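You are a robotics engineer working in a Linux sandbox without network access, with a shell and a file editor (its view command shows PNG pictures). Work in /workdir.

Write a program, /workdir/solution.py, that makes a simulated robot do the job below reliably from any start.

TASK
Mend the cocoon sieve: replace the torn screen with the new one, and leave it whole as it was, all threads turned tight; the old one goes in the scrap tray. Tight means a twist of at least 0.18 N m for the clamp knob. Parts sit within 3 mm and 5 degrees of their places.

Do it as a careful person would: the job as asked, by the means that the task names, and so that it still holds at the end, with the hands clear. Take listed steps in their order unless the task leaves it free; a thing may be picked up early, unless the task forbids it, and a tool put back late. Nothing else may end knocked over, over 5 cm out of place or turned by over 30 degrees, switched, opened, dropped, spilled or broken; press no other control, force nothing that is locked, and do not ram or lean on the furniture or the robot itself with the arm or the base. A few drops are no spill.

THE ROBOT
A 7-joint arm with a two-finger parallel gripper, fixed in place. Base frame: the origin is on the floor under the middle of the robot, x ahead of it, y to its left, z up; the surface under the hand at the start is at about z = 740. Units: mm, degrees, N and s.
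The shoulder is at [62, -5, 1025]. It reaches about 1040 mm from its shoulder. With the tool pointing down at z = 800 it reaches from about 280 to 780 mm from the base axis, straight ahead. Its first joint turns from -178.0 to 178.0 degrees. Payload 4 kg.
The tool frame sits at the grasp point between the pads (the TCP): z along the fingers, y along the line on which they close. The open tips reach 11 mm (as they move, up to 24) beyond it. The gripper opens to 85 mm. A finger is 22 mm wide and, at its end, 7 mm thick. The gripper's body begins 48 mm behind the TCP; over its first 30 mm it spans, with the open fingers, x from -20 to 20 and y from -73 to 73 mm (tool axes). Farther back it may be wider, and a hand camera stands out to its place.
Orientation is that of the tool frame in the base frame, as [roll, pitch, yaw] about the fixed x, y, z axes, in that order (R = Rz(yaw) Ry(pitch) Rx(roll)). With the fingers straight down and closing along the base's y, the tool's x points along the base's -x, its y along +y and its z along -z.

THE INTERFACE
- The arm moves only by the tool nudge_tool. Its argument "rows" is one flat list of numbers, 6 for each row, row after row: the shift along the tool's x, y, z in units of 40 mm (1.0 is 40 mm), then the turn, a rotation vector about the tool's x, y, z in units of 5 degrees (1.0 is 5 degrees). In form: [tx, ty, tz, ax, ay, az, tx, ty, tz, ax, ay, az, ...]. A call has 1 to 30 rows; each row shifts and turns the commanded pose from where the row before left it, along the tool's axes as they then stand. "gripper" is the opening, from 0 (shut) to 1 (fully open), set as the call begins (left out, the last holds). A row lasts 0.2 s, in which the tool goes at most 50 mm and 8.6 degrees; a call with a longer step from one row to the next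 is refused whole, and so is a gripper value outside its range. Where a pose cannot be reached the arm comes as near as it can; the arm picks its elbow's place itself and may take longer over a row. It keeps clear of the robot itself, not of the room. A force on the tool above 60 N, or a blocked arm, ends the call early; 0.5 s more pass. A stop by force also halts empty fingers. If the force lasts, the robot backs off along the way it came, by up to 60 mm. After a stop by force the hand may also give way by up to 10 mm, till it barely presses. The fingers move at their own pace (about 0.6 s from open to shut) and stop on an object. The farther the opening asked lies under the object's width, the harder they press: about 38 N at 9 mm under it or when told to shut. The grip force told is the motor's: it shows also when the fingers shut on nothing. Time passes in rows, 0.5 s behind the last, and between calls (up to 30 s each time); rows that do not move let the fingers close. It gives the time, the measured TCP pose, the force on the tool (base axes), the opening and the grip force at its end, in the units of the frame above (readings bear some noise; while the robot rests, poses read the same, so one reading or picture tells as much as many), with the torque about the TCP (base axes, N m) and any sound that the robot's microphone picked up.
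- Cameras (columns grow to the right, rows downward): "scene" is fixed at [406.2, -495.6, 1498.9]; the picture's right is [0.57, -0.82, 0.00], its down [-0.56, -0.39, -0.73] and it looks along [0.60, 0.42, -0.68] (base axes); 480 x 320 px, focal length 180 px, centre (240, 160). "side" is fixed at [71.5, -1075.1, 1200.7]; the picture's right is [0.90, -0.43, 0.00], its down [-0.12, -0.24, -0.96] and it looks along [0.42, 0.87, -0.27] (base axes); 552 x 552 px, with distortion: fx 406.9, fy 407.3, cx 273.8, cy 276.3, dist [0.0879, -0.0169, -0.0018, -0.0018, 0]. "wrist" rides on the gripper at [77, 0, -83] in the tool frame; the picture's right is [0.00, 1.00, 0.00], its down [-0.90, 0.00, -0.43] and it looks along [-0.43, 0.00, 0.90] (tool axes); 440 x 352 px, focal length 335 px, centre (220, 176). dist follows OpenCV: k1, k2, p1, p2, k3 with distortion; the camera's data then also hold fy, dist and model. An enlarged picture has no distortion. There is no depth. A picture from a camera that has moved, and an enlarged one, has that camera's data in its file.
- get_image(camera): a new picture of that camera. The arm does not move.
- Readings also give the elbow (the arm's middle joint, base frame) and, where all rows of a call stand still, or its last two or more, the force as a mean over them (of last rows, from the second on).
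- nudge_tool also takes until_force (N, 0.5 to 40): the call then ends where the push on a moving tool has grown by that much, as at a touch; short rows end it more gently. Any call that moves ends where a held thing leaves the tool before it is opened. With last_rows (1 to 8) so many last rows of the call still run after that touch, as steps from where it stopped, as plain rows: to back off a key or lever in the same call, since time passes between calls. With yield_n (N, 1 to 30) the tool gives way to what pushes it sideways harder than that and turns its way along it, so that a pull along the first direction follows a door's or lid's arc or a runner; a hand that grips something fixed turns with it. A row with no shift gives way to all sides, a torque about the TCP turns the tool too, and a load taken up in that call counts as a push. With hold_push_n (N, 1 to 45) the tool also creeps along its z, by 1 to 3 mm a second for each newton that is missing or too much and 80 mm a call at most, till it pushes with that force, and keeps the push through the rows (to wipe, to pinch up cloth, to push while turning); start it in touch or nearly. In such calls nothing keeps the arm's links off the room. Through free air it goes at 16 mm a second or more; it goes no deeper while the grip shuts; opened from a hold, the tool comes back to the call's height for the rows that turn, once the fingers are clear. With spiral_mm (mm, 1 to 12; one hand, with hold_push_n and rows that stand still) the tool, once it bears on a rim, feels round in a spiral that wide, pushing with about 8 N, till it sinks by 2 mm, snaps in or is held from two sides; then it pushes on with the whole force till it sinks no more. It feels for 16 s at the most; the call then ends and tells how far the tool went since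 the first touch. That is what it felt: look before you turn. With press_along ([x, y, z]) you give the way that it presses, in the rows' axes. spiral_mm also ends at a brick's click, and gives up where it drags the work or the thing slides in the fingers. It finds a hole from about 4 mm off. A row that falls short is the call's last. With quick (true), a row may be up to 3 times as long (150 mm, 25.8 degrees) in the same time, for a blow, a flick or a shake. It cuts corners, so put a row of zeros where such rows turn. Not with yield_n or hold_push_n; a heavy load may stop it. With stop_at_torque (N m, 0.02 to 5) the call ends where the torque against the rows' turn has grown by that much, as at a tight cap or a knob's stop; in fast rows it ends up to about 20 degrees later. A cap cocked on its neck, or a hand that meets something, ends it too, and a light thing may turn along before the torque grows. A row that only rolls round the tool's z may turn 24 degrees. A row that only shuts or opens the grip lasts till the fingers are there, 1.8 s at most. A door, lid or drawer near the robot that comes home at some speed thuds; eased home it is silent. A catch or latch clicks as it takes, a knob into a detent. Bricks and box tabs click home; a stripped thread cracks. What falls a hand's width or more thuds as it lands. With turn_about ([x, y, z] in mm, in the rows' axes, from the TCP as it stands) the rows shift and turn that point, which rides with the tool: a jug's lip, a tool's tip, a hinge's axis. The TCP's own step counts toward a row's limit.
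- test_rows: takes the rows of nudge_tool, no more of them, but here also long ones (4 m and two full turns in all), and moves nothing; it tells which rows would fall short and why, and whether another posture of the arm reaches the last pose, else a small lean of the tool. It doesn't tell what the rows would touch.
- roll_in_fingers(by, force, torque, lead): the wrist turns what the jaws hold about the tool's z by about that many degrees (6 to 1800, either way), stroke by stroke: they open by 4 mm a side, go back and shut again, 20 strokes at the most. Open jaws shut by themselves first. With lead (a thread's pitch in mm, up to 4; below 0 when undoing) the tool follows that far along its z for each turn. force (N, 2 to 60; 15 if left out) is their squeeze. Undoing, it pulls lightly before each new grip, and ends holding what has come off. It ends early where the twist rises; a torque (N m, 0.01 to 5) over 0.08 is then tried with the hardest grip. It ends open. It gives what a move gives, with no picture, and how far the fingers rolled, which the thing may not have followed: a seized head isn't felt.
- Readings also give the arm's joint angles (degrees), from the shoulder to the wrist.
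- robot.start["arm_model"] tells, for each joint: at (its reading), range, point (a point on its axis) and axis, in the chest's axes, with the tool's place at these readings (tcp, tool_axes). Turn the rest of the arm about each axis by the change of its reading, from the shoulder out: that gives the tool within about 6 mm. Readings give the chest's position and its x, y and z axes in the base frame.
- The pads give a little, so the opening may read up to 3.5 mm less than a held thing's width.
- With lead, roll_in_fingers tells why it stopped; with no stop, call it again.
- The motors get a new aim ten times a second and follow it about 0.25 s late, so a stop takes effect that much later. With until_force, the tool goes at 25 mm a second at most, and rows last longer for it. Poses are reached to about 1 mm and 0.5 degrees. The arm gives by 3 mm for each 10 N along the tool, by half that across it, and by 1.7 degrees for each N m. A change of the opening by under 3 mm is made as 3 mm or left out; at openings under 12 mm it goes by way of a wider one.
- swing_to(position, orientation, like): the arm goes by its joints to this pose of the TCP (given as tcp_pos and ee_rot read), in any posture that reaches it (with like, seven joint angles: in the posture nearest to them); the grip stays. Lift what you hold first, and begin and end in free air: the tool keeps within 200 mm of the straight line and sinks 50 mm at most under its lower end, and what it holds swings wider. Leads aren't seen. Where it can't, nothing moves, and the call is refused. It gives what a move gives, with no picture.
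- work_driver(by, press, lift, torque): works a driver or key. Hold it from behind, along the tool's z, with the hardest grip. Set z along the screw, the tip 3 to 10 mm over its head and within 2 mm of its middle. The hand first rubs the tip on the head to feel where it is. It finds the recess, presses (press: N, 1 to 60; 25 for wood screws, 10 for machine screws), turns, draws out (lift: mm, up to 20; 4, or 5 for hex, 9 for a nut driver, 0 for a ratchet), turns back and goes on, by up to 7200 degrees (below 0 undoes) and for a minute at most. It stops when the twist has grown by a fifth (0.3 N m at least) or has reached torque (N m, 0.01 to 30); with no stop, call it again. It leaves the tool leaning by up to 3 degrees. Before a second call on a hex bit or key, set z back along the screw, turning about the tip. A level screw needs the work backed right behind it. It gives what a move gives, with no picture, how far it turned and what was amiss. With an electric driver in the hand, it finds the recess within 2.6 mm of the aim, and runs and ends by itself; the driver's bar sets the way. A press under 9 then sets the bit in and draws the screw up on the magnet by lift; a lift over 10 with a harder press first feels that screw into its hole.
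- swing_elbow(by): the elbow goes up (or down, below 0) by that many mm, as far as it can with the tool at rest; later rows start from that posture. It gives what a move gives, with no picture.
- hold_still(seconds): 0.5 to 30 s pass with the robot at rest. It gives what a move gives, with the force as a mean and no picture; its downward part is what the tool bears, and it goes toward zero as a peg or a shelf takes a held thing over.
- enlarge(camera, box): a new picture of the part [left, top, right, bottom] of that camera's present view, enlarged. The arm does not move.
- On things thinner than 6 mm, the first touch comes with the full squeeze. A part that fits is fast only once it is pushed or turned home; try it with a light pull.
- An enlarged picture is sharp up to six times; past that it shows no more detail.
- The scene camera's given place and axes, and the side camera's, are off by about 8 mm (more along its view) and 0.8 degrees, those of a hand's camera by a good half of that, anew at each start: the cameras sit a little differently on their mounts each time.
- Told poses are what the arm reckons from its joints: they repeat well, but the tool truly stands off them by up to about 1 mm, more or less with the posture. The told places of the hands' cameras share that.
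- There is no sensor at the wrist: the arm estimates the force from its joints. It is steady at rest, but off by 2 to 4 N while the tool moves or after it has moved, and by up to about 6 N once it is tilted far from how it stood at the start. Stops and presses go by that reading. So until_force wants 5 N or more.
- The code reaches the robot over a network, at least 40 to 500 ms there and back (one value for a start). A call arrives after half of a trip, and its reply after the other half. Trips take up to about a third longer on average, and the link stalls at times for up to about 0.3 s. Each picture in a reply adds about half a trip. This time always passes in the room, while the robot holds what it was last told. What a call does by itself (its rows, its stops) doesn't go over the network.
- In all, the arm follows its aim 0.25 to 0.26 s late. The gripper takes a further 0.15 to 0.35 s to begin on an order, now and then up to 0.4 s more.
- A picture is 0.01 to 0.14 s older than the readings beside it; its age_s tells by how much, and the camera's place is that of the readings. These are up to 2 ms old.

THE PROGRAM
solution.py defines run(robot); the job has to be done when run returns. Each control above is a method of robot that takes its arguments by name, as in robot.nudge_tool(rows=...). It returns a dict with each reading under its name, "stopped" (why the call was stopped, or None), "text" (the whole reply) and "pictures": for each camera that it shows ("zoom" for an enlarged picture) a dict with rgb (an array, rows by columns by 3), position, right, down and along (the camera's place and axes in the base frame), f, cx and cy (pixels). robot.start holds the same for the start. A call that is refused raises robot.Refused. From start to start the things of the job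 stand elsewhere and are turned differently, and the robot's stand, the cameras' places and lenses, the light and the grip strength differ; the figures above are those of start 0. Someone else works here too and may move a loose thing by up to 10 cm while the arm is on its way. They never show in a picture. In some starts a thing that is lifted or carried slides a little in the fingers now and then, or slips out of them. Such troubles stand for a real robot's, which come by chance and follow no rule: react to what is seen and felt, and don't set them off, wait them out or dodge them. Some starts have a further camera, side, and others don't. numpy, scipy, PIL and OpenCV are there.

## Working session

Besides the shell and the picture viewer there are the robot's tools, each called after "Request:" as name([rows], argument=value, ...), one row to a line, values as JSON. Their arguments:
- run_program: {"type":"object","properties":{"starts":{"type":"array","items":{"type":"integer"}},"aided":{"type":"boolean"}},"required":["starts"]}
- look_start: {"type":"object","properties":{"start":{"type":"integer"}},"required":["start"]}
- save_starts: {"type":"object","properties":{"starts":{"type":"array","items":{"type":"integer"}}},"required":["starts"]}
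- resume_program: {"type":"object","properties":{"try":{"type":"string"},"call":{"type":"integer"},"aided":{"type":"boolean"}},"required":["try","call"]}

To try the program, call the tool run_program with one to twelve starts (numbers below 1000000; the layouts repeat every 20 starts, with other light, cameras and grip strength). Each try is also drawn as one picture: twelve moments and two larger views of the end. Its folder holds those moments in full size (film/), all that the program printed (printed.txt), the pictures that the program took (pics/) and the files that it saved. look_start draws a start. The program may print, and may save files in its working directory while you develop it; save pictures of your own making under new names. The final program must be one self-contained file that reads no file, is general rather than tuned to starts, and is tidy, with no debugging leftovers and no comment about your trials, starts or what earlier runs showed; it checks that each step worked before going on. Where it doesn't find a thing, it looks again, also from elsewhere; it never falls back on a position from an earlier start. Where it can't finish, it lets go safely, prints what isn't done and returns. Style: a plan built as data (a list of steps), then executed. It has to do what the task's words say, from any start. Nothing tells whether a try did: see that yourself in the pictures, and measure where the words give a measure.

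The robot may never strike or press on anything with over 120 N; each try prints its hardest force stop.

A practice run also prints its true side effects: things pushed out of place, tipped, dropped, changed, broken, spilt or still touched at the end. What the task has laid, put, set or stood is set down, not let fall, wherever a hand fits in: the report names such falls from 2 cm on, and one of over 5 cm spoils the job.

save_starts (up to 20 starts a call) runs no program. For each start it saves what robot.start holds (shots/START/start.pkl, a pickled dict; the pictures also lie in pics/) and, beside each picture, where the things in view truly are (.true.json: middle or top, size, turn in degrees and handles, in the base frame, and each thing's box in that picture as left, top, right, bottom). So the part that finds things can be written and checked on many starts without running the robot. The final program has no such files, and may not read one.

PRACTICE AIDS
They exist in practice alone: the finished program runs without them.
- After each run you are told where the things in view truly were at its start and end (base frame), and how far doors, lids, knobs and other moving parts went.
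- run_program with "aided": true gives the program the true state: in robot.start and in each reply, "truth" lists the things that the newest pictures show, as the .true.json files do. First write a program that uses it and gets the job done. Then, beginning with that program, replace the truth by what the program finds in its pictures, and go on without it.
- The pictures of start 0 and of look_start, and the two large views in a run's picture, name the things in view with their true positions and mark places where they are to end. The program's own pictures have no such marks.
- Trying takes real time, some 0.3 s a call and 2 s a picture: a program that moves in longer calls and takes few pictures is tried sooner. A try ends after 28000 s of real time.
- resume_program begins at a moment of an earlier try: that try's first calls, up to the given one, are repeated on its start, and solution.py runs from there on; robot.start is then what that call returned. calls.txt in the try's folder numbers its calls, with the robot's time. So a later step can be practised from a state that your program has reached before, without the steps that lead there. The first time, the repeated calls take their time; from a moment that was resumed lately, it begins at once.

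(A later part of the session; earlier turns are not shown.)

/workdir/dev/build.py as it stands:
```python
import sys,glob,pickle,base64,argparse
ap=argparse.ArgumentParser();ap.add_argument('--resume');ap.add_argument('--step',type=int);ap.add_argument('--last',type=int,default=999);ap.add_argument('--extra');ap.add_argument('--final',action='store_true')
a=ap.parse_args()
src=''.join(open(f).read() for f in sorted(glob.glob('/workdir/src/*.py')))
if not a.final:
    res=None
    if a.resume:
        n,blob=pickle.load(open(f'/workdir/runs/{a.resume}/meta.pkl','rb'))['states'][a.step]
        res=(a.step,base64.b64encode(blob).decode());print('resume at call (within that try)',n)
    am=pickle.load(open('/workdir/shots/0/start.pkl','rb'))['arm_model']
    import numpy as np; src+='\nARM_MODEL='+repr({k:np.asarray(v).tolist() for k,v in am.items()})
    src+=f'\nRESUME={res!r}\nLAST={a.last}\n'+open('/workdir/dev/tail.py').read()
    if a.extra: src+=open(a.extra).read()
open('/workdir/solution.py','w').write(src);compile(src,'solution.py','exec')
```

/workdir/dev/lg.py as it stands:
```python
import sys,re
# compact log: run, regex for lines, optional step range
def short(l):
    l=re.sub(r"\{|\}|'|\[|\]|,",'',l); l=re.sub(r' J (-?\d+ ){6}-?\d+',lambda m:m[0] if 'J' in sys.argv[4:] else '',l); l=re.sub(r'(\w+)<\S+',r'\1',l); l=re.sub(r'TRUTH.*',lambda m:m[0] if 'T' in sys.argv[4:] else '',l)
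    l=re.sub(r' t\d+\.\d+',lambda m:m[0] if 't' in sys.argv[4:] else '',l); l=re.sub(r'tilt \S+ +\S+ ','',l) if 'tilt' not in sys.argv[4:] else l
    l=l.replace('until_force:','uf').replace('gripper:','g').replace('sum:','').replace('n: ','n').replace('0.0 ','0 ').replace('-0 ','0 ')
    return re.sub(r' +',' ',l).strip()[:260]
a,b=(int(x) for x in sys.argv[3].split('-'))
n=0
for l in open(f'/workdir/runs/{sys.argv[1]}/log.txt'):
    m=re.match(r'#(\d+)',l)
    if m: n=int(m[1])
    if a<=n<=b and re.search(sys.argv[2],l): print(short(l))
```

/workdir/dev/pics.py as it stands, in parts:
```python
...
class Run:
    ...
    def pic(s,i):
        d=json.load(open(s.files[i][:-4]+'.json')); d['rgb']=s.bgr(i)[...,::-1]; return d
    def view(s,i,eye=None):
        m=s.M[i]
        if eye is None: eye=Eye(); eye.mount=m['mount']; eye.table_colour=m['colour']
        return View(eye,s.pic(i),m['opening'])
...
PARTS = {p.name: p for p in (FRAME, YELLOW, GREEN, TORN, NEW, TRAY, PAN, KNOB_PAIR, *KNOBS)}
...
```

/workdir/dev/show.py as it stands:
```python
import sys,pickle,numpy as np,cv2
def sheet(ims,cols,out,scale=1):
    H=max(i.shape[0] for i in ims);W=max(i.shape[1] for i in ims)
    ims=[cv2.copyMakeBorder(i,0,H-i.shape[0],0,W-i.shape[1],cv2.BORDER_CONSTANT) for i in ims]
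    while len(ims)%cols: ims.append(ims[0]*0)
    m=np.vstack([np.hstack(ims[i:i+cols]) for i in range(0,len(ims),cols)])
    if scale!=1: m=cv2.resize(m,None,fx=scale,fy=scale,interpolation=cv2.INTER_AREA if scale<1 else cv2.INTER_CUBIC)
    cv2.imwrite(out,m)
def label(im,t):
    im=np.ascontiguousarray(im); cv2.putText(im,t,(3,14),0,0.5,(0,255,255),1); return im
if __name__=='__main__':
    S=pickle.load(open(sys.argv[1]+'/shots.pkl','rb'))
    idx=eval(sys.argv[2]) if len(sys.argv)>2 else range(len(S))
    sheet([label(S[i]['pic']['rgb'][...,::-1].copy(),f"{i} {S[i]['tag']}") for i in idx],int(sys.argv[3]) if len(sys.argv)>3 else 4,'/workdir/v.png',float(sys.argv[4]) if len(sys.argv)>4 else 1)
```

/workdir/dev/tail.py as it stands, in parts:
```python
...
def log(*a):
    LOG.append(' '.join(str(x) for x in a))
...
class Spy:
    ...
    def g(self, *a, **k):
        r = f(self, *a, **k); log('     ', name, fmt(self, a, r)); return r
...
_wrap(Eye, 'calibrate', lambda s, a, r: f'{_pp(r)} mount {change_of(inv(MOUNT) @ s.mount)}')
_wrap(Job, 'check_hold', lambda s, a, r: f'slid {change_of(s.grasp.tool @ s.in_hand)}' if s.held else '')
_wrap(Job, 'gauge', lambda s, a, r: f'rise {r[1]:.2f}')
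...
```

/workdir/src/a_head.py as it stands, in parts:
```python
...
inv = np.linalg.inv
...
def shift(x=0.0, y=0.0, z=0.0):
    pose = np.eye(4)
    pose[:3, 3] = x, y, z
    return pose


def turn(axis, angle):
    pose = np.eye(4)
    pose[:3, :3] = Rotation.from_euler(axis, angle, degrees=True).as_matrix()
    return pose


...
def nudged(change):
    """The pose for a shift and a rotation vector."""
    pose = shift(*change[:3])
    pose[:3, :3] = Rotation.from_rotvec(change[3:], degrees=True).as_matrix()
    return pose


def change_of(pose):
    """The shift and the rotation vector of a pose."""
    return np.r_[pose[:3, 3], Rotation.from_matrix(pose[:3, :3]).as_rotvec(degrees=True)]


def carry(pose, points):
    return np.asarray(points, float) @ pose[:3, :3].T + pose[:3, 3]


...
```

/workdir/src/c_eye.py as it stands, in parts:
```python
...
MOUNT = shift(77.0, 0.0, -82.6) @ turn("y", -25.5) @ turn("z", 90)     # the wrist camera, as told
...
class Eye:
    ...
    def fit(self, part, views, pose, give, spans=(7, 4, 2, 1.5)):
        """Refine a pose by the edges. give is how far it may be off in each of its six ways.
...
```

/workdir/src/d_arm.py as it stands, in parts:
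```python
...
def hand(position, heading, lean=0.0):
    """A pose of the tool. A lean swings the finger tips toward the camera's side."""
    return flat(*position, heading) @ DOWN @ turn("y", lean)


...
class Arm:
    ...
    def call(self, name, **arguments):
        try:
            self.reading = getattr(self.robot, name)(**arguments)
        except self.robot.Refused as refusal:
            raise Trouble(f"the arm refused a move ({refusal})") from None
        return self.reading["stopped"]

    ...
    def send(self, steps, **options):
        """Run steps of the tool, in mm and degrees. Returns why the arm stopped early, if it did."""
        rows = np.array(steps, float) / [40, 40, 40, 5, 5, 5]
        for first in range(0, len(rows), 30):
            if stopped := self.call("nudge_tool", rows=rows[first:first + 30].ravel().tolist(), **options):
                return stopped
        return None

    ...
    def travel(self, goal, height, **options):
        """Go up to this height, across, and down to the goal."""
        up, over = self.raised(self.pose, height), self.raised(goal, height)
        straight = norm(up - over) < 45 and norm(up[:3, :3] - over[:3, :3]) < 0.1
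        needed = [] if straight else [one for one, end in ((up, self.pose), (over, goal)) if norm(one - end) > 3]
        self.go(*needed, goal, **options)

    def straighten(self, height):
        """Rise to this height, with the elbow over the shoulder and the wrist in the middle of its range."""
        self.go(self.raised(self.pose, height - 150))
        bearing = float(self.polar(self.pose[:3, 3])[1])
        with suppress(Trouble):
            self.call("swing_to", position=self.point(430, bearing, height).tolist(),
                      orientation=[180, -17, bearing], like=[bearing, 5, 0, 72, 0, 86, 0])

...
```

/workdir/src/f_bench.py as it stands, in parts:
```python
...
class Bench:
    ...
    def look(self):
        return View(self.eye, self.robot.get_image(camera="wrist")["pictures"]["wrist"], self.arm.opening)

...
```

```bash
cd /workdir; cat > dev/x3.py <<'E'
def experiment(job,first):
    a=job.arm; a.straighten(1220); a.travel(hand([500,-100,1000],7.3),1000); a.send([[0,0,2,0,0,0]]); a.call('hold_still',seconds=1)
    cmd=job.look().tool.copy(); rng=np.random.default_rng(0)
    f=lambda T:' '.join('%5.2f'%x for x in change_of(inv(cmd)@T))
    for k in range(16):
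        st=np.round(np.r_[rng.normal(0,.5,2),3*(-1)**k,rng.normal(0,.12,2)*(k>5),rng.normal(0,.2)],1)
        a.send([st]); cmd=cmd@nudged(st); log('X',st,'read',f(a.pose),'| cam',f(job.look().tool))
    for k in range(8):
        n=[1,3][k%2]; st=np.array([[0,40,0,0,0,0],[0,-40,0,0,0,0],[30,0,0,0,0,5],[-30,0,0,0,0,-5]][k//2],float)
        a.send([st]*n); cmd=cmd@np.linalg.matrix_power(nudged(st),n); log('X',st,n,'read',f(a.pose),'| cam',f(job.look().tool))
        st=np.array([0,0,3*(-1)**k,0,0,0.]); a.send([st]); cmd=cmd@nudged(st); log('X',st,'read',f(a.pose),'| cam',f(job.look().tool))
E
python3 dev/build.py --extra dev/x3.py --last 3
```

```text
(no output)
```

Request:
run_program(starts=[45], aided=true)

```text
start 45: the program ran to its end; ended at 55 s after 70 calls; force stops 0; side effects: none; picture: runs/015_start45/film.png
truly, at the start (base frame, mm): sieve pan middle [460.0, -119.0, 809.0], turned -172.0 degrees; new screen middle [693.0, -477.0, 751.0], turned -91.0 degrees; green screen middle [460.0, -119.0, 817.0], turned -172.0 degrees; yellow screen middle [460.0, -119.0, 839.0], turned -172.0 degrees; clamp frame middle [460.0, -119.0, 858.0], turned -172.0 degrees; clamp knob middle [552.0, -107.0, 873.0], turned -172.0 degrees; clamp knob middle [368.0, -132.0, 873.0], turned -172.0 degrees; torn screen middle [460.0, -119.0, 795.0], turned -172.0 degrees; scrap tray top [683.0, -14.0, 744.0], turned -89.0 degrees
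truly, at the end (base frame, mm): sieve pan middle [460.0, -119.0, 809.0], turned -172.0 degrees; new screen middle [693.0, -477.0, 751.0], turned -91.0 degrees; green screen middle [460.0, -119.0, 817.0], turned -172.0 degrees; yellow screen middle [460.0, -119.0, 839.0], turned -172.0 degrees; clamp frame middle [460.0, -119.0, 858.0], turned -172.0 degrees; clamp knob middle [552.0, -107.0, 873.0], turned -172.0 degrees; clamp knob middle [368.0, -132.0, 873.0], turned -172.0 degrees; torn screen middle [460.0, -119.0, 795.0], turned -172.0 degrees; scrap tray top [683.0, -14.0, 744.0], turned -89.0 degrees; scrap tray middle [683.0, -14.0, 757.0], turned -89.0 degrees; aerator leaflet middle [889.0, -65.0, 873.0], turned -90.0 degrees
```

```bash
cd /workdir; grep '^X' runs/015_start45/log.txt | tr -s ' '; grep -h -o 'stopped in row.*' runs/013_start47/log.txt | head -1; grep -h 'STOP' runs/013_start47/log.txt | head -1 | cut -c250-900
```

```text
X [ 0.1 -0.1 3. 0. 0. -0.1] read 0.87 0.34 -0.54 0.03 -0.13 0.17 | cam 0.14 0.37 -0.31 0.00 -0.01 0.08
X [ 0.2 0.7 -3. 0. -0. -0.3] read 1.29 0.42 -0.74 -0.07 -0.03 0.47 | cam 0.69 0.52 -0.57 -0.02 0.02 0.43
X [-0.3 0. 3. -0. -0. -0.2] read -0.01 0.11 0.16 0.03 -0.13 0.17 | cam -0.12 -0.07 -0.22 0.01 -0.01 0.12
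X [-0.4 -0.3 -3. -0. 0. 0.2] read 1.03 0.38 -0.54 -0.07 -0.03 -0.03 | cam 0.59 0.22 -0.45 -0.03 0.04 -0.10
X [-0.1 0.7 3. -0. 0. 0.2] read 0.18 0.57 -0.75 0.03 -0.13 0.27 | cam -0.13 0.27 -0.64 0.03 -0.02 0.22
X [ 0. -0.4 -3. -0. -0. 0. ] read 0.52 0.81 -0.05 -0.07 -0.03 0.27 | cam 0.12 1.05 -0.27 -0.01 0.03 0.22
X [-0.5 -0.1 3. -0. 0.1 0. ] read 0.14 -0.21 0.35 0.03 -0.23 0.27 | cam -0.11 -0.26 0.25 0.01 -0.13 0.21
X [ 0.2 -0.3 -3. -0. 0.1 0.3] read 0.53 0.46 -0.74 -0.07 -0.23 -0.03 | cam -0.09 0.69 -0.08 -0.02 -0.18 -0.09
X [-0.6 0.8 3. 0.2 0.1 0.1] read 0.56 0.71 -0.05 -0.18 -0.43 0.37 | cam 0.08 0.94 0.04 -0.19 -0.33 0.33
X [-0.2 0.7 -3. 0.2 0.2 0.3] read 0.86 0.29 -0.55 -0.18 -0.13 0.07 | cam 0.29 0.21 -0.19 -0.08 -0.10 0.00
X [ 0.2 -0.6 3. -0. 0.1 -0.3] read 0.75 0.63 -0.65 -0.08 -0.33 0.37 | cam 0.17 0.72 -0.57 -0.06 -0.26 0.32
X [ 0.2 0.2 -3. 0.1 -0.1 -0.1] read 0.70 0.33 0.06 -0.18 -0.13 0.47 | cam 0.26 0.75 -0.30 -0.17 -0.11 0.41
X [-0.2 -0.6 3. 0.2 -0.1 0.1] read 0.74 -0.46 0.27 -0.38 -0.13 0.27 | cam 0.41 -0.21 0.22 -0.37 -0.08 0.30
X [-0.1 0.8 -3. 0.2 0.1 -0.4] read 1.00 0.92 -0.36 -0.27 -0.53 0.28 | cam 0.54 0.91 -0.15 -0.20 -0.44 0.24
X [ 0. 0.3 3. 0.1 -0.1 0.4] read 1.17 0.60 -0.26 -0.38 -0.42 0.38 | cam 0.60 0.51 -0.30 -0.31 -0.29 0.33
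X [-0.7 -0.3 -3. 0.1 0. 0.4] read 0.79 0.08 -0.26 -0.48 -0.32 -0.02 | cam 0.27 0.25 -0.45 -0.42 -0.25 -0.09
X [ 0. 40. 0. 0. 0. 0.] 1 read 1.21 -0.06 0.06 -0.08 -0.12 -0.03 | cam 0.27 0.51 -0.07 -0.09 -0.03 0.07
X [0. 0. 3. 0. 0. 0.] read 0.77 0.13 -0.85 -0.18 -0.12 0.07 | cam 0.52 0.20 -0.75 -0.19 -0.02 0.03
X [ 0. 40. 0. 0. 0. 0.] 3 read 0.63 0.61 -0.95 0.02 -0.12 0.07 | cam -0.76 0.98 -0.12 -0.06 -0.06 0.03
X [ 0. 0. -3. 0. 0. 0.] read 0.17 0.48 -1.35 -0.28 -0.02 0.07 | cam -0.43 0.40 -1.01 -0.19 -0.00 0.04
X [ 0. -40. 0. 0. 0. 0.] 1 read 0.19 1.09 -1.17 -0.38 -0.12 0.07 | cam -0.20 0.78 -1.45 -0.22 -0.02 0.02
X [0. 0. 3. 0. 0. 0.] read 0.25 0.28 -0.55 -0.18 -0.12 0.07 | cam -0.25 0.60 -0.36 -0.17 -0.03 0.02
X [ 0. -40. 0. 0. 0. 0.] 3 read 0.88 -0.04 -0.16 -0.28 -0.12 0.07 | cam 0.11 0.25 -0.05 -0.23 -0.02 0.01
X [ 0. 0. -3. 0. 0. 0.] read 0.77 0.28 -0.47 -0.28 -0.02 0.07 | cam 0.37 0.44 -0.10 -0.20 0.02 0.03
X [30. 0. 0. 0. 0. 5.] 1 read 1.01 0.11 -0.28 0.06 -0.30 0.28 | cam 0.11 0.20 -0.04 0.09 -0.16 0.24
X [0. 0. 3. 0. 0. 0.] read 0.27 0.26 0.11 0.06 -0.20 0.28 | cam -0.02 0.42 0.16 0.09 -0.09 0.21
X [30. 0. 0. 0. 0. 5.] 3 read 1.60 0.51 0.46 -0.55 -0.23 0.38 | cam 0.80 0.62 0.79 -0.42 -0.13 0.30
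X [ 0. 0. -3. 0. 0. 0.] read 0.84 0.19 -0.43 -0.45 -0.03 0.28 | cam 0.39 0.29 0.04 -0.38 -0.02 0.23
X [-30. 0. 0. 0. 0. -5.] 1 read 0.34 0.36 0.54 -0.02 0.04 0.07 | cam -0.18 0.81 -0.01 0.00 0.01 0.13
X [0. 0. 3. 0. 0. 0.] read 0.72 0.36 -0.16 -0.02 -0.16 0.18 | cam 0.19 0.49 0.02 0.03 -0.05 0.20
X [-30. 0. 0. 0. 0. -5.] 3 read 0.56 0.33 -0.02 -0.18 -0.12 0.17 | cam -0.05 0.52 0.18 -0.13 -0.09 0.23
X [ 0. 0. -3. 0. 0. 0.] read 1.09 0.41 -0.51 -0.18 -0.11 0.27 | cam 0.53 0.20 -0.51 -0.15 -0.10 0.24
stopped in row 9: the force on the tool changed by as much as was asked; the commanded pos 
ce on the tool changed by as much as was asked; the commanded pos 
```

```bash
cd /workdir/dev; python3 - <<'E'
from pics import *
R=Run('015_start45')
for i in range(0,33,1):
    if i>20 and i%2: continue
    T=R.view(i).tool;print(T[:3,3],Rotation.from_matrix(T[:3,:3]).as_euler('xyz',degrees=True))
print(json.load(open(R.files[0][:-4]+'.json')))
E
```

```text
[499.29 -99.6  998.56] [-179.83   -0.33    7.47]
[499.58 -99.82 995.87] [-179.83   -0.32    7.49]
[ 500.42 -100.58  999.13] [-179.84   -0.35    7.44]
[ 499.26 -100.14  995.77] [-179.82   -0.32    7.95]
[ 499.54 -100.1   999.01] [-179.86   -0.37    7.97]
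[ 498.85 -100.94  996.19] [-179.8    -0.31    7.45]
[ 499.13 -101.29  998.82] [-179.84   -0.36    7.45]
[498.24 -99.98 995.3 ] [-179.82   -0.3     7.46]
[ 498.52 -100.61  998.64] [-179.85   -0.35    7.46]
[ 498.26 -101.69  995.5 ] [-179.82   -0.3     6.94]
[ 498.23 -101.69  998.73] [-179.5    -0.73    6.97]
[ 498.33 -101.55  996.11] [-179.48   -0.67    6.94]
[ 498.61 -101.79  998.85] [-179.5    -0.72    6.96]
[ 498.41 -100.19  995.34] [-179.49   -0.64    6.97]
[ 498.65 -102.14  998.68] [-179.12   -0.39    7.44]
[ 498.73 -101.99  995.84] [-179.13   -0.43    6.94]
[ 497.6  -101.63  998.98] [-179.14   -0.47    6.97]
[ 502.43 -141.58  997.7 ] [-178.8    -0.69    6.8 ]
[ 502.66 -141.2   995.39] [-178.91   -0.69    6.84]
[ 515.88 -261.21  992.05] [-178.78   -0.65    6.84]
[ 516.09 -260.68  995.96] [-178.91   -0.72    6.83]
[ 511.54 -221.07  993.2 ] [-178.89   -0.68    6.85]
[ 497.72 -101.8   998.63] [-178.92   -0.74    6.84]
[527.12 -98.16 995.74] [-178.57   -0.51    1.67]
[ 617.04 -103.09  999.63] [-178.93   -0.21  -13.35]
[587.66 -96.35 996.51] [-178.55   -0.31   -8.32]
[498.42 -91.16 999.29] [-178.86   -0.62    6.63]
{'position': [575.2, -89.9, 1081.6], 'right': [0.13, -0.9915, -0.003], 'down': [-0.8972, -0.119, 0.4253], 'along': [-0.4221, -0.0526, -0.9051], 'f': 334.9, 'cx': 220.0, 'cy': 176.0, 'age_s': 0.024}
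```

```bash
cd /workdir/dev; cat > t10.py <<'E'
from pics import *
import re
for s in (51,41,53,45,42,47):
    r=f'013_start{s}';R=Run(r);D=[];E=[]
    for l in open(f'/workdir/runs/{r}/log.txt'):
        m=re.match(r'#\d+ t.*?\} (\[.*?\]) (\[.*?\]) F',l)
        if m: last=turn('xyz',eval(m[2]));last[:3,3]=eval(m[1])
        m=re.match(r'#\d+ pic(\d+)',l)
        if m:
            d=json.load(open(R.files[int(m[1])][:-4]+'.json'));T=shift(*d['position']);T[:3,:3]=Rotation.from_matrix(np.c_[d['right'],d['down'],d['along']]).as_matrix();T=T@inv(MOUNT)
            D.append(change_of(inv(last)@T));E.append(T[:3,3]-last[:3,3])
    D=np.array(D);E=np.array(E);print(s,'tool',D.mean(0),D.std(0),'base',E.mean(0),E.std(0))
    out=[]
    for i,m in enumerate(R.M):
        if 'check_hold' in m['tag'] and 'knob' not in m['held']:
            v=R.view(i);g=v.tool@m['in_hand'];p,q=v.eye.fit(PARTS[m['held']],[v],g,np.array([4,1,3,.02,.1,.5]),(16,8,4,2,1.5))
            c=change_of(inv(g)@p);nearend=carry(inv(v.tool),p[:3,3])-carry(inv(v.tool),g[:3,3])
            out.append(f"{m['held'][:3]} y{nearend[1]:.2f} z{c[2]:.1f} r{c[5]:.2f}")
    print('   ',' | '.join(out[:8]))
E
python3 t10.py
```

```text
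51 tool [-0.16  0.42  0.06  0.04  0.07 -0.09] [0.46 0.48 0.34 0.11 0.07 0.1 ] base [-0.06 -0.46 -0.13] [0.33 0.46 0.46]
    new y0.05 z-0.4 r-0.08 | gre y-0.01 z-0.7 r-0.14 | gre y-0.07 z0.1 r-0.18 | yel y0.03 z-0.2 r-0.09 | yel y-0.08 z-0.1 r-0.16 | yel y-0.05 z0.3 r-0.11 | yel y-0.00 z0.0 r-0.13
41 tool [-0.02  0.5   0.07  0.03  0.   -0.12] [0.33 0.49 0.31 0.1  0.08 0.08] base [ 0.05 -0.59 -0.07] [0.3  0.4  0.33]
    new y0.01 z0.2 r-0.05 | gre y-0.05 z-0.1 r-0.16 | gre y-0.09 z-0.1 r-0.20 | gre y-0.09 z0.2 r-0.20 | gre y-0.12 z-0.2 r-0.21 | yel y0.00 z0.5 r-0.12 | yel y0.03 z-0.3 r-0.04 | yel y-0.02 z0.1 r-0.08
53 tool [-0.2   0.04  0.01 -0.04  0.04 -0.04] [0.44 0.33 0.2  0.11 0.09 0.06] base [-0.45 -0.01 -0.08] [0.23 0.29 0.2 ]
    
45 tool [-0.23  0.04  0.02 -0.    0.05 -0.02] [0.43 0.3  0.21 0.07 0.08 0.07] base [-0.4  -0.04 -0.04] [0.29 0.25 0.24]
    new y-0.15 z-0.1 r-0.03 | gre y-0.26 z-0.8 r-0.15 | yel y-0.12 z-0.4 r-0.08 | cla y-0.13 z-0.5 r-0.09
42 tool [-0.49 -0.03 -0.03  0.    0.02 -0.  ] [0.43 0.38 0.35 0.08 0.06 0.06] base [-0.6   0.03 -0.11] [0.26 0.34 0.37]
    new y-0.14 z0.3 r0.10 | gre y-0.43 z-0.2 r-0.03 | gre y-0.38 z-0.1 r-0.02 | yel y-0.23 z-0.2 r0.06 | cla y-0.39 z0.2 r-0.16 | cla y-0.10 z-0.1 r0.08 | cla y-0.38 z0.5 r-0.13
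47 tool [-0.3   0.3   0.04 -0.03  0.05  0.06] [0.31 0.45 0.26 0.09 0.06 0.05] base [-0.26 -0.43 -0.1 ] [0.25 0.39 0.27]
    new y-0.04 z0.0 r0.14 | gre y0.01 z-1.0 r-0.04 | yel y-0.06 z-0.3 r-0.02 | cla y0.01 z0.0 r0.15 | cla y0.15 z0.6 r0.21 | cla y0.12 z0.5 r-0.02 | cla y0.07 z0.3 r0.13
```

```bash
cd /workdir; python3 dev/lg.py 013_start45 '^#[0-9]* t|gauge rise|check_hold slid|TRUTH' 304-430 T | grep -v '^#[0-9]* \(travel\|let_go\)' | grep -v 'g [04]\+ n1 ' | sed 's/\(TRUTH\).*\(clamp knob[^;]*\).*/\1 \2/' | cut -c1-250 | head -62; grep -h roll_in_fingers runs/013_start45/log.txt | cut -c250-900
```

```text
#304 slip_on n1 0.1 0 2.8 -0.2 0.1 -0.2 549.0 -105.8 909.4 179.6 -0.3 148.2 F -0.3 -1.7 -0.2 M 0.26 0.06 0.13 w 27.3
#305 slip_on n1 -0.7 0.4 2.4 0.4 -0.3 0.4 549.6 -105.6 906.9 -179.8 0.1 147.6 F -0.1 -1.3 0 M 0.26 0.01 0.05 w 27.3
#306 slip_on uf 6 n7 -0.3 0 9.4 -0.2 0.1 -0.2 550.3 -105.8 898.9 -179.8 0.1 147.6 F -0.2 -2.3 1.2 M 0.31 -0.09 0 w 27.3
#307 slip_on uf 8 n1 0.4 -0.3 1.9 -0.2 0.1 -0.2 550.2 -105.9 898.8 179.9 -0.1 148.1 F -1.8 -1.6 6.0 M 0.15 -0.1 0.02 w 27.3
#308 spin n14 0 0 0.9 0 0 320 549.7 -106.3 897.8 179.9 0.5 -172.0 F -0.6 -1.8 5.8 M -0.01 -0.17 -0.06 w 27.3
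#310 spin n14 0 0 0 0 0 -320 549.8 -105.8 895.2 179.6 -0.2 148.0 F -0.7 -0.4 0.1 M 0.11 0.03 -0.02 w 40
#312 spin n14 0 0 0.9 0 0 320 549.3 -105.3 894.3 179.8 0.3 -171.8 F -3.4 -1.0 -0.3 M -0.06 -0.22 0.01 w 27.5
#316 pic56 look TRUTH clamp knob 551.0 -105.0 878.0 -11
gauge rise 4.23
#319 close_on n2 0 1.0 29.2 0.2 0.2 0 549.7 -104.7 916.3 -179.8 0 147.8 F -1.3 -1.6 0.1 M 0.19 -0.14 0.03 w 44.4
#320 close_on uf 6.0 n7 -0.6 0.2 20.1 -0.2 0 0 550.4 -105.6 895.7 -179.8 0 147.8 F -0.5 -0.8 1.2 M 0.07 -0.05 0.09 w 44.4
#322 spin stop_at_torque: 0.2 n12 0 0 0.7 0 0 263.4 550.6 -105.1 895.4 -179.8 0.3 -115.5 F 0.8 0.2 -0.6 M 0.39 -0.24 0.03 w 28.1
#324 spin n12 0 0 0 0 0 -263.4 550.2 -105.9 895.5 179.6 0.2 147.7 F -2.3 -0.3 -0.2 M 0.11 -0.29 -0.07 w 40.3
#326 spin stop_at_torque: 0.2 n12 0 0 0.7 0 0 263.4 550.3 -105.5 894.7 -179.6 0.2 -104.6 F -1.0 -1.4 1.4 M 0.18 -0.16 -0.04 w 27.3 STOP stopped in row 12: the torque grew by the amount asked; the commanded pose is now the meas
#330 pic58 look TRUTH clamp knob 551.0 -105.0 876.0 88.0 0
gauge rise 2.92
#333 close_on n2 -0.4 1.7 30.7 0.1 0.3 0 550.6 -104.8 915.4 -179.7 -0.1 147.7 F -1.4 -0.6 1.0 M 0.05 -0.17 0.06 w 44.1
#334 close_on uf 6.0 n7 -0.2 -0.1 20.5 -0.3 -0.1 -0.1 550.5 -105.2 894.7 179.8 0 147.7 F -0.3 -0.8 0.6 M 0 -0.09 0.01 w 44.1
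#336 spin stop_at_torque: 0.2 n12 0 0 0.8 0 0 271.9 550.8 -105.0 894.2 -179.9 0.3 -124.1 F -1.2 -1.3 0.7 M 0.1 -0.06 0 w 28.1
#338 spin n12 0 0 0 0 0 -271.9 551.1 -105.7 893.9 179.7 -0.1 148.1 F -0.6 -1.5 0 M 0.25 0 -0.04 w 40.3
#340 spin stop_at_torque: 0.2 n12 0 0 0.8 0 0 271.9 550.6 -105.2 892.9 -179.9 0.3 -124.0 F -2.4 -2.2 0.9 M 0.22 -0.22 -0.03 w 28.1
#342 spin n12 0 0 0 0 0 -271.9 550.8 -105.1 893.3 179.7 0.3 148.0 F -0.7 0.1 0.7 M 0 -0.16 0.09 w 40.3
#344 spin stop_at_torque: 0.2 n12 0 0 0.8 0 0 271.9 550.7 -104.7 892.2 -179.8 0.3 -124.0 F -1.8 -0.6 0.6 M 0.14 -0.11 0.04 w 27.5
#346 n30 0 0 0 0 0 -679.7 550.4 -105.0 892.2 180 0 -140.1 F -1.3 -2.2 2.4 M 0.3 -0.21 -0.02 w 40.3 out of reach approached as far as the arm canrow 16 (row 16: joint 6 7 at its end (1 is at the shoulder); short by 0 mm and 18.0 degrees)
#347 n6 0 0 0 0 0 -135.9 549.7 -104.0 892.3 180 0 -139.6 F -1.4 -1.3 0.1 M 0.17 -0.22 -0.1 w 40.3 out of reach approached as far as the arm canrow 1 (row 1: joint 6 7 at its end (1 is at the shoulder); short by 1.0 mm and 22.0 degrees)
#349 stop_at_torque: 0.15 n30 0 0 0.4 0 0 150 550.2 -104.6 892.6 -179.7 0.1 -148.9 F -1.6 -1.5 -1.0 M 0.09 -0.21 -0.09 w 27.3 STOP stopped in row 3: the torque grew by the amount asked; the commanded pose is now the measu
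#350 hold_still seconds: 0.5 550.2 -104.6 892.6 -179.7 0.1 -148.8 F -1.2 -1.2 -1.5 M 0.04 -0.14 -0.08 w 27.3
#351 pic60 look TRUTH clamp knob 551.0 -104.0 874.0 -17.0 0
#352 n1 0 0 0 0 0 3.0 550.2 -104.6 892.5 -179.7 0 -151.6 F -0.1 -1.1 0.3 M 0.16 -0.15 -0.06 w 27.3
#353 n1 0 0 0 0 0 3.0 550.2 -104.5 892.5 -179.6 0 -154.4 F -2.1 -1.2 0.5 M 0.06 -0.28 -0.1 w 27.3
#354 n1 0 0 0 0 0 3.0 550.2 -104.5 892.5 -179.6 0 -157.7 F -1.5 0.3 -0.4 M 0.05 -0.16 0.04 w 27.3
#355 n1 0 0 0 0 0 3.0 550.1 -104.4 892.5 -179.6 0 -160.6 F -1.4 -1.5 1.0 M 0.19 -0.26 0.01 w 27.3
#356 n1 0 0 0 0 0 3.0 550.1 -104.4 892.5 -179.6 0.2 -163.7 F -1.4 -1.0 0.2 M 0.15 -0.25 -0.01 w 27.3
#357 n1 0 0 0 0 0 3.0 550 -104.4 892.5 -179.6 0.2 -166.4 F -0.4 -2.0 0.3 M 0.17 -0.2 -0.04 w 27.3
#358 pic61 look TRUTH clamp knob 551.0 -104.0 874.0 -35.0 0
gauge rise 0.42
#368 close_on n3 1.0 -0.1 51.0 0.1 -0.1 -0.2 281.3 -155.3 786.8 180 -0.2 -83.1 F -0.7 -1.2 -0.1 M 0.17 -0.14 -0.01 w 44.1
#369 close_on uf 6.0 n7 0.2 -0.5 20.5 0 -0.2 -0.2 282.0 -155.6 766.0 -180 -0.2 -82.7 F -0.3 -1.5 0.1 M 0.22 -0.16 0.04 w 44.1
#371 lift uf 8 n6 -0.1 0.2 -30 0 0 0 282.0 -155.7 796.5 179.7 0.1 -82.6 F -2.0 -0.9 -0.5 M 0.15 -0.23 -0.22 w 27.5
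#374 pic65 look TRUTH clamp knob 463.0 -123.0 962.0 -155.0 1
check_hold slid 0.71 -0.19 0.05 -0. 0. 0.
#377 slip_on n1 -0.1 0.1 3.9 0.2 0.1 0.2 366.4 -130.1 911.7 179.8 0.1 137.3 F -1.0 -2.2 0.7 M 0.3 -0.08 -0.04 w 27.5
#378 slip_on n1 -0.1 0.2 2.8 0.2 0.1 0.2 366.7 -130 909.1 179.8 0.1 136.8 F -0.9 -0.7 -0.3 M 0.09 0 0.02 w 27.5
#379 slip_on n1 0 -0.1 2.7 0.2 0.1 -0.3 367.0 -130 906.8 -179.7 0.1 136.8 F -0.6 -1.0 -1.2 M 0.14 -0.01 0.03 w 27.5
#380 slip_on uf 6 n7 0.2 -0.2 9.9 -0.3 0.1 -0.3 366.9 -130.1 898.1 -179.7 -0.1 137.2 F -0.8 -1.5 0 M 0.14 -0.12 0.11 w 27.5 STOP stopped in row 7: the force on the tool changed by as much as was asked; the commanded pos
#381 slip_on uf 8 n1 0.2 -0.1 1.7 -0.3 -0.1 0.1 366.8 -130.1 898.1 -179.9 -0.1 137.2 F -1.7 -1.9 4.4 M 0.18 -0.01 0.11 w 27.5
#382 spin n14 0 0 0.9 0 0 320 366.2 -129.8 896.3 179.9 0.5 177.0 F -2.7 -0.9 2.4 M 0 -0.06 -0.01 w 27.3
#384 spin n14 0 0 0 0 0 -320 367.1 -129.8 896.0 179.4 -0.1 137.4 F 0 -2.1 -0.3 M 0.37 -0.04 -0.06 w 40
#386 spin n14 0 0 0.9 0 0 320 366.6 -129.2 895.0 179.8 0.2 177.2 F -2.0 -0.7 -1.4 M 0.04 -0.11 -0.07 w 27.5
#390 pic67 look TRUTH clamp knob 367.0 -129.0 878.0 -72.0 0
gauge rise 4.40
#393 close_on n2 -0.1 0.4 29.5 -0.2 -0.1 0 366.5 -129.3 916.1 179.8 -0.2 137.0 F -1.4 -1.8 -0.6 M 0.23 -0.22 0.05 w 44.1
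#394 close_on uf 6.0 n7 0.2 -0.1 19.7 0.2 -0.2 -0.1 366.3 -129.9 897.6 -179.7 0.3 137.0 F -0.8 -1.8 -1.9 M 0.23 -0.23 -0.05 w 44.1
#396 spin stop_at_torque: 0.2 n13 0 0 0.8 0 0 279.2 366.7 -128.7 896.7 -179.8 0.2 -142.2 F -0.4 0.6 2.4 M 0.3 -0.25 0.03 w 28.1
#398 spin n13 0 0 0 0 0 -279.2 366.1 -129.4 896.8 179.8 0.1 137.4 F -0.3 -2.0 0.5 M 0.22 -0.05 -0.07 w 39.7
#400 spin stop_at_torque: 0.2 n13 0 0 0.8 0 0 279.2 366.3 -128.8 896.1 -179.7 0.1 -142.5 F -4.5 -0.9 1.0 M 0.37 -0.09 -0.04 w 27.5
#402 spin n13 0 0 0 0 0 -279.2 366.4 -129.4 896.1 180 0.2 137.4 F -0.1 -1.8 1.0 M 0.32 -0.05 -0.21 w 40.3
#404 spin stop_at_torque: 0.2 n13 0 0 0.8 0 0 279.2 366.1 -129.2 896.0 -179.8 -0.1 122.3 F -1.3 -0.9 -0.8 M 0.09 -0.28 0.04 w 27.3 STOP stopped in row 2: the torque grew by the amount asked; the commanded pose is now the measu
#408 pic69 look TRUTH clamp knob 366.0 -129.0 876.0 74.0 0
gauge rise 2.68
#411 close_on n2 1.4 0.2 31.2 0.2 0.2 0 364.2 -128.6 914.9 -180 -0.3 136.9 F 0.9 -2.7 -1.1 M 0.36 0.14 0.08 w 44.1
#412 close_on uf 6.0 n7 -1.1 0.7 20.2 0 -0.3 -0.2 366.3 -129.5 894.5 -179.5 0.2 137.4 F 0 -2.4 0.6 M 0.33 0 -0.03 w 44.1
```

```bash
cd /workdir; ls; wc -l src/*.py dev/*.py; cat src/a_head.py src/d_arm.py
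```

```text
dev
m_scene0.png
m_scene1.png
m_side0.png
m_side1.png
mont.py
pics
runs
shots
solution.py
src
start0
summ.py
v.png
   69 src/a_head.py
   93 src/b_parts.py
  208 src/c_eye.py
  146 src/d_arm.py
   53 src/e_grasp.py
  218 src/f_bench.py
  297 src/g_job.py
   58 dev/base.py
   14 dev/build.py
   20 dev/cov.py
    6 dev/edit.py
   21 dev/geo1.py
   13 dev/lg.py
   51 dev/mock.py
   32 dev/pics.py
   14 dev/show.py
   37 dev/t1.py
   19 dev/t10.py
   26 dev/t2.py
   17 dev/t3.py
   11 dev/t4.py
   23 dev/t5.py
   25 dev/t6.py
   12 dev/t7.py
    6 dev/t8.py
   11 dev/t9.py
   98 dev/tail.py
   13 dev/tail_survey.py
   17 dev/x1.py
   27 dev/x2.py
   11 dev/x3.py
 1666 total
"""Mend the cocoon sieve: swap its torn screen for the new one and clamp it up again.

Lengths are in mm and angles in degrees. Poses are 4 x 4 matrices in the base frame.
A part's own frame sits in the middle of its top face, with x along its length.
"""
from contextlib import suppress
from dataclasses import dataclass
from functools import cache
from typing import Callable

import cv2
import numpy as np
from scipy.optimize import least_squares
from scipy.spatial.transform import Rotation

inv = np.linalg.inv
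norm = np.linalg.norm


class Trouble(Exception):
    """A step did not work."""


# ---------------------------------------------------------------- geometry

def shift(x=0.0, y=0.0, z=0.0):
    pose = np.eye(4)
    pose[:3, 3] = x, y, z
    return pose


def turn(axis, angle):
    pose = np.eye(4)
    pose[:3, :3] = Rotation.from_euler(axis, angle, degrees=True).as_matrix()
    return pose


def flat(x, y, z, yaw):
    return shift(x, y, z) @ turn("z", yaw)


def nudged(change):
    """The pose for a shift and a rotation vector."""
    pose = shift(*change[:3])
    pose[:3, :3] = Rotation.from_rotvec(change[3:], degrees=True).as_matrix()
    return pose


def change_of(pose):
    """The shift and the rotation vector of a pose."""
    return np.r_[pose[:3, 3], Rotation.from_matrix(pose[:3, :3]).as_rotvec(degrees=True)]


def carry(pose, points):
    return np.asarray(points, float) @ pose[:3, :3].T + pose[:3, 3]


def yaw_of(pose):
    return np.degrees(np.arctan2(pose[1, 0], pose[0, 0]))


def wrap(angle, period=360.0):
    return (angle + period / 2) % period - period / 2


def grid(*axes):
    return np.stack(np.meshgrid(*axes, indexing="ij"), -1)


# ---------------------------------------------------------------- moving

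DOWN = turn("x", 180)       # fingers down, with the camera toward the heading


def hand(position, heading, lean=0.0):
    """A pose of the tool. A lean swings the finger tips toward the camera's side."""
    return flat(*position, heading) @ DOWN @ turn("y", lean)


def heading_of(tool):
    return np.degrees(np.arctan2(tool[0, 1], -tool[1, 1]))


class Arm:
    """Moves the tool to poses of the base frame."""

    def __init__(self, robot):
        self.robot = robot
        self.reading = robot.start
        model = robot.start["arm_model"]
        base, shoulder, _, elbow, _, wrist, _ = np.array(model["point"])
        self.shoulder = np.r_[base[:2], shoulder[2]] + robot.start["chest position"]
        upper, lower, bend = norm(elbow - shoulder), norm(wrist - elbow), np.radians(model["range"][3][1])
        self.stretched, self.folded = upper + lower, np.hypot(upper + lower * np.cos(bend), lower * np.sin(bend))
        self.hand_length = norm(model["tcp"] - wrist)

    @property
    def pose(self):
        pose = turn("xyz", self.reading["ee_rot"])
        pose[:3, 3] = self.reading["tcp_pos"]
        return pose

    @property
    def opening(self):
        return self.reading["width"]

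    def polar(self, point):
        """Distance and bearing of a point from the first joint's axis."""
        x, y = point[:2] - self.shoulder[:2]
        return np.hypot(x, y), np.degrees(np.arctan2(y, x))

    def point(self, distance, bearing, height):
        return carry(flat(*self.shoulder[:2], height, bearing), [distance, 0, 0])

    def wrist_roll(self, tool):
        """The last joint's angle at this pose, with the elbow up."""
        return wrap(heading_of(tool) - self.polar(tool[:3, 3])[1])

    def leeway(self, tool):
        """How far the wrist can still go out from the shoulder, and in toward it."""
        wrist = carry(tool, [0, 0, -self.hand_length])
        reach = norm(wrist - self.shoulder)
        return self.stretched - reach, min(reach - self.folded, self.polar(wrist)[0] - 130)

    def call(self, name, **arguments):
        try:
            self.reading = getattr(self.robot, name)(**arguments)
        except self.robot.Refused as refusal:
            raise Trouble(f"the arm refused a move ({refusal})") from None
        return self.reading["stopped"]

    def way(self, goals, step):
        """Poses from here through the goals, round the base and within the range of the wrist."""
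        stations = []
        for tool in (self.pose, *goals):
            upright = hand(tool[:3, 3], heading_of(tool))
            stations.append(np.r_[self.polar(tool[:3, 3]), tool[2, 3], self.wrist_roll(tool),
                                  change_of(inv(upright) @ tool)[3:]])
        here, last_joint = stations[0], self.reading["joint angles"][6]
        here[3] = last_joint + wrap(here[3] - last_joint)
        poses = [self.pose]
        for station in stations[1:]:
            change = station - here
            if abs(wrap(change[3])) < 10:
                change[3] = wrap(change[3])
            length = norm([change[0], np.radians(change[1]) * max(here[0], station[0]), change[2]])
            count = int(max(1, np.ceil(length / step), np.ceil(norm([change[1] + change[3], *change[4:]]) / 8)))
            poses += [hand(self.point(*at[:3]), at[1] + at[3]) @ nudged(np.r_[0, 0, 0, at[4:]])
                      for at in here + np.linspace(0, 1, count + 1)[1:, None] * change]
            here = here + change
        return poses

    def send(self, steps, **options):
        """Run steps of the tool, in mm and degrees. Returns why the arm stopped early, if it did."""
        rows = np.array(steps, float) / [40, 40, 40, 5, 5, 5]
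        for first in range(0, len(rows), 30):
            if stopped := self.call("nudge_tool", rows=rows[first:first + 30].ravel().tolist(), **options):
                return stopped
        return None

    def try_go(self, *goals, step=40.0, **options):
        at, *poses = self.way(goals, step)
        steps = []
        for pose in poses:      # the arm takes tenths, so what is rounded off goes into the next step
            steps.append(np.round(change_of(inv(at) @ pose), 1))
            at = at @ nudged(steps[-1])
        return self.send(steps, **options)

    def go(self, *goals, **options):
        if stopped := self.try_go(*goals, **options):
            raise Trouble(f"the arm was stopped ({stopped})")
        if norm(self.pose[:3, 3] - goals[-1][:3, 3]) > 6:
            raise Trouble("the arm fell short of its goal")

    def feel(self, goal, step=3.0, force=6.0, **options):
        """Go slowly until something is met. Returns how much of the way was left."""
        met = self.try_go(goal, step=step, until_force=force, **options)
        return norm(self.pose[:3, 3] - goal[:3, 3]) if met else 0.0

    def raised(self, tool, height):
        """The pose lifted to this height, and moved in or out if it were beyond reach there."""
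        tool = shift(0, 0, max(0.0, height - tool[2, 3])) @ tool
        bearing = self.polar(tool[:3, 3])[1]
        outward = self.point(5, bearing, 0) - self.point(0, bearing, 0)
        for _ in range(60):
            out, back = self.leeway(tool)
            if min(out, back) < 6:
                tool = shift(*np.sign(out - back) * outward) @ tool
        return tool

    def travel(self, goal, height, **options):
        """Go up to this height, across, and down to the goal."""
        up, over = self.raised(self.pose, height), self.raised(goal, height)
        straight = norm(up - over) < 45 and norm(up[:3, :3] - over[:3, :3]) < 0.1
        needed = [] if straight else [one for one, end in ((up, self.pose), (over, goal)) if norm(one - end) > 3]
        self.go(*needed, goal, **options)

    def straighten(self, height):
        """Rise to this height, with the elbow over the shoulder and the wrist in the middle of its range."""
        self.go(self.raised(self.pose, height - 150))
        bearing = float(self.polar(self.pose[:3, 3])[1])
        with suppress(Trouble):
            self.call("swing_to", position=self.point(430, bearing, height).tolist(),
                      orientation=[180, -17, bearing], like=[bearing, 5, 0, 72, 0, 86, 0])

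    def grip(self, opening):
        self.send([np.zeros(6)], gripper=opening / 85)
        return self.opening

    def roll(self, angle, advance=0.0, per_row=23.0, **options):
        """Turn about the tool's z while going along it."""
        share = np.linspace(0, 1, int(np.ceil(abs(angle) / per_row)) + 1)[:, None]
        return self.send(np.diff(np.round(share * [0, 0, advance, 0, 0, angle], 1), axis=0), **options)
```

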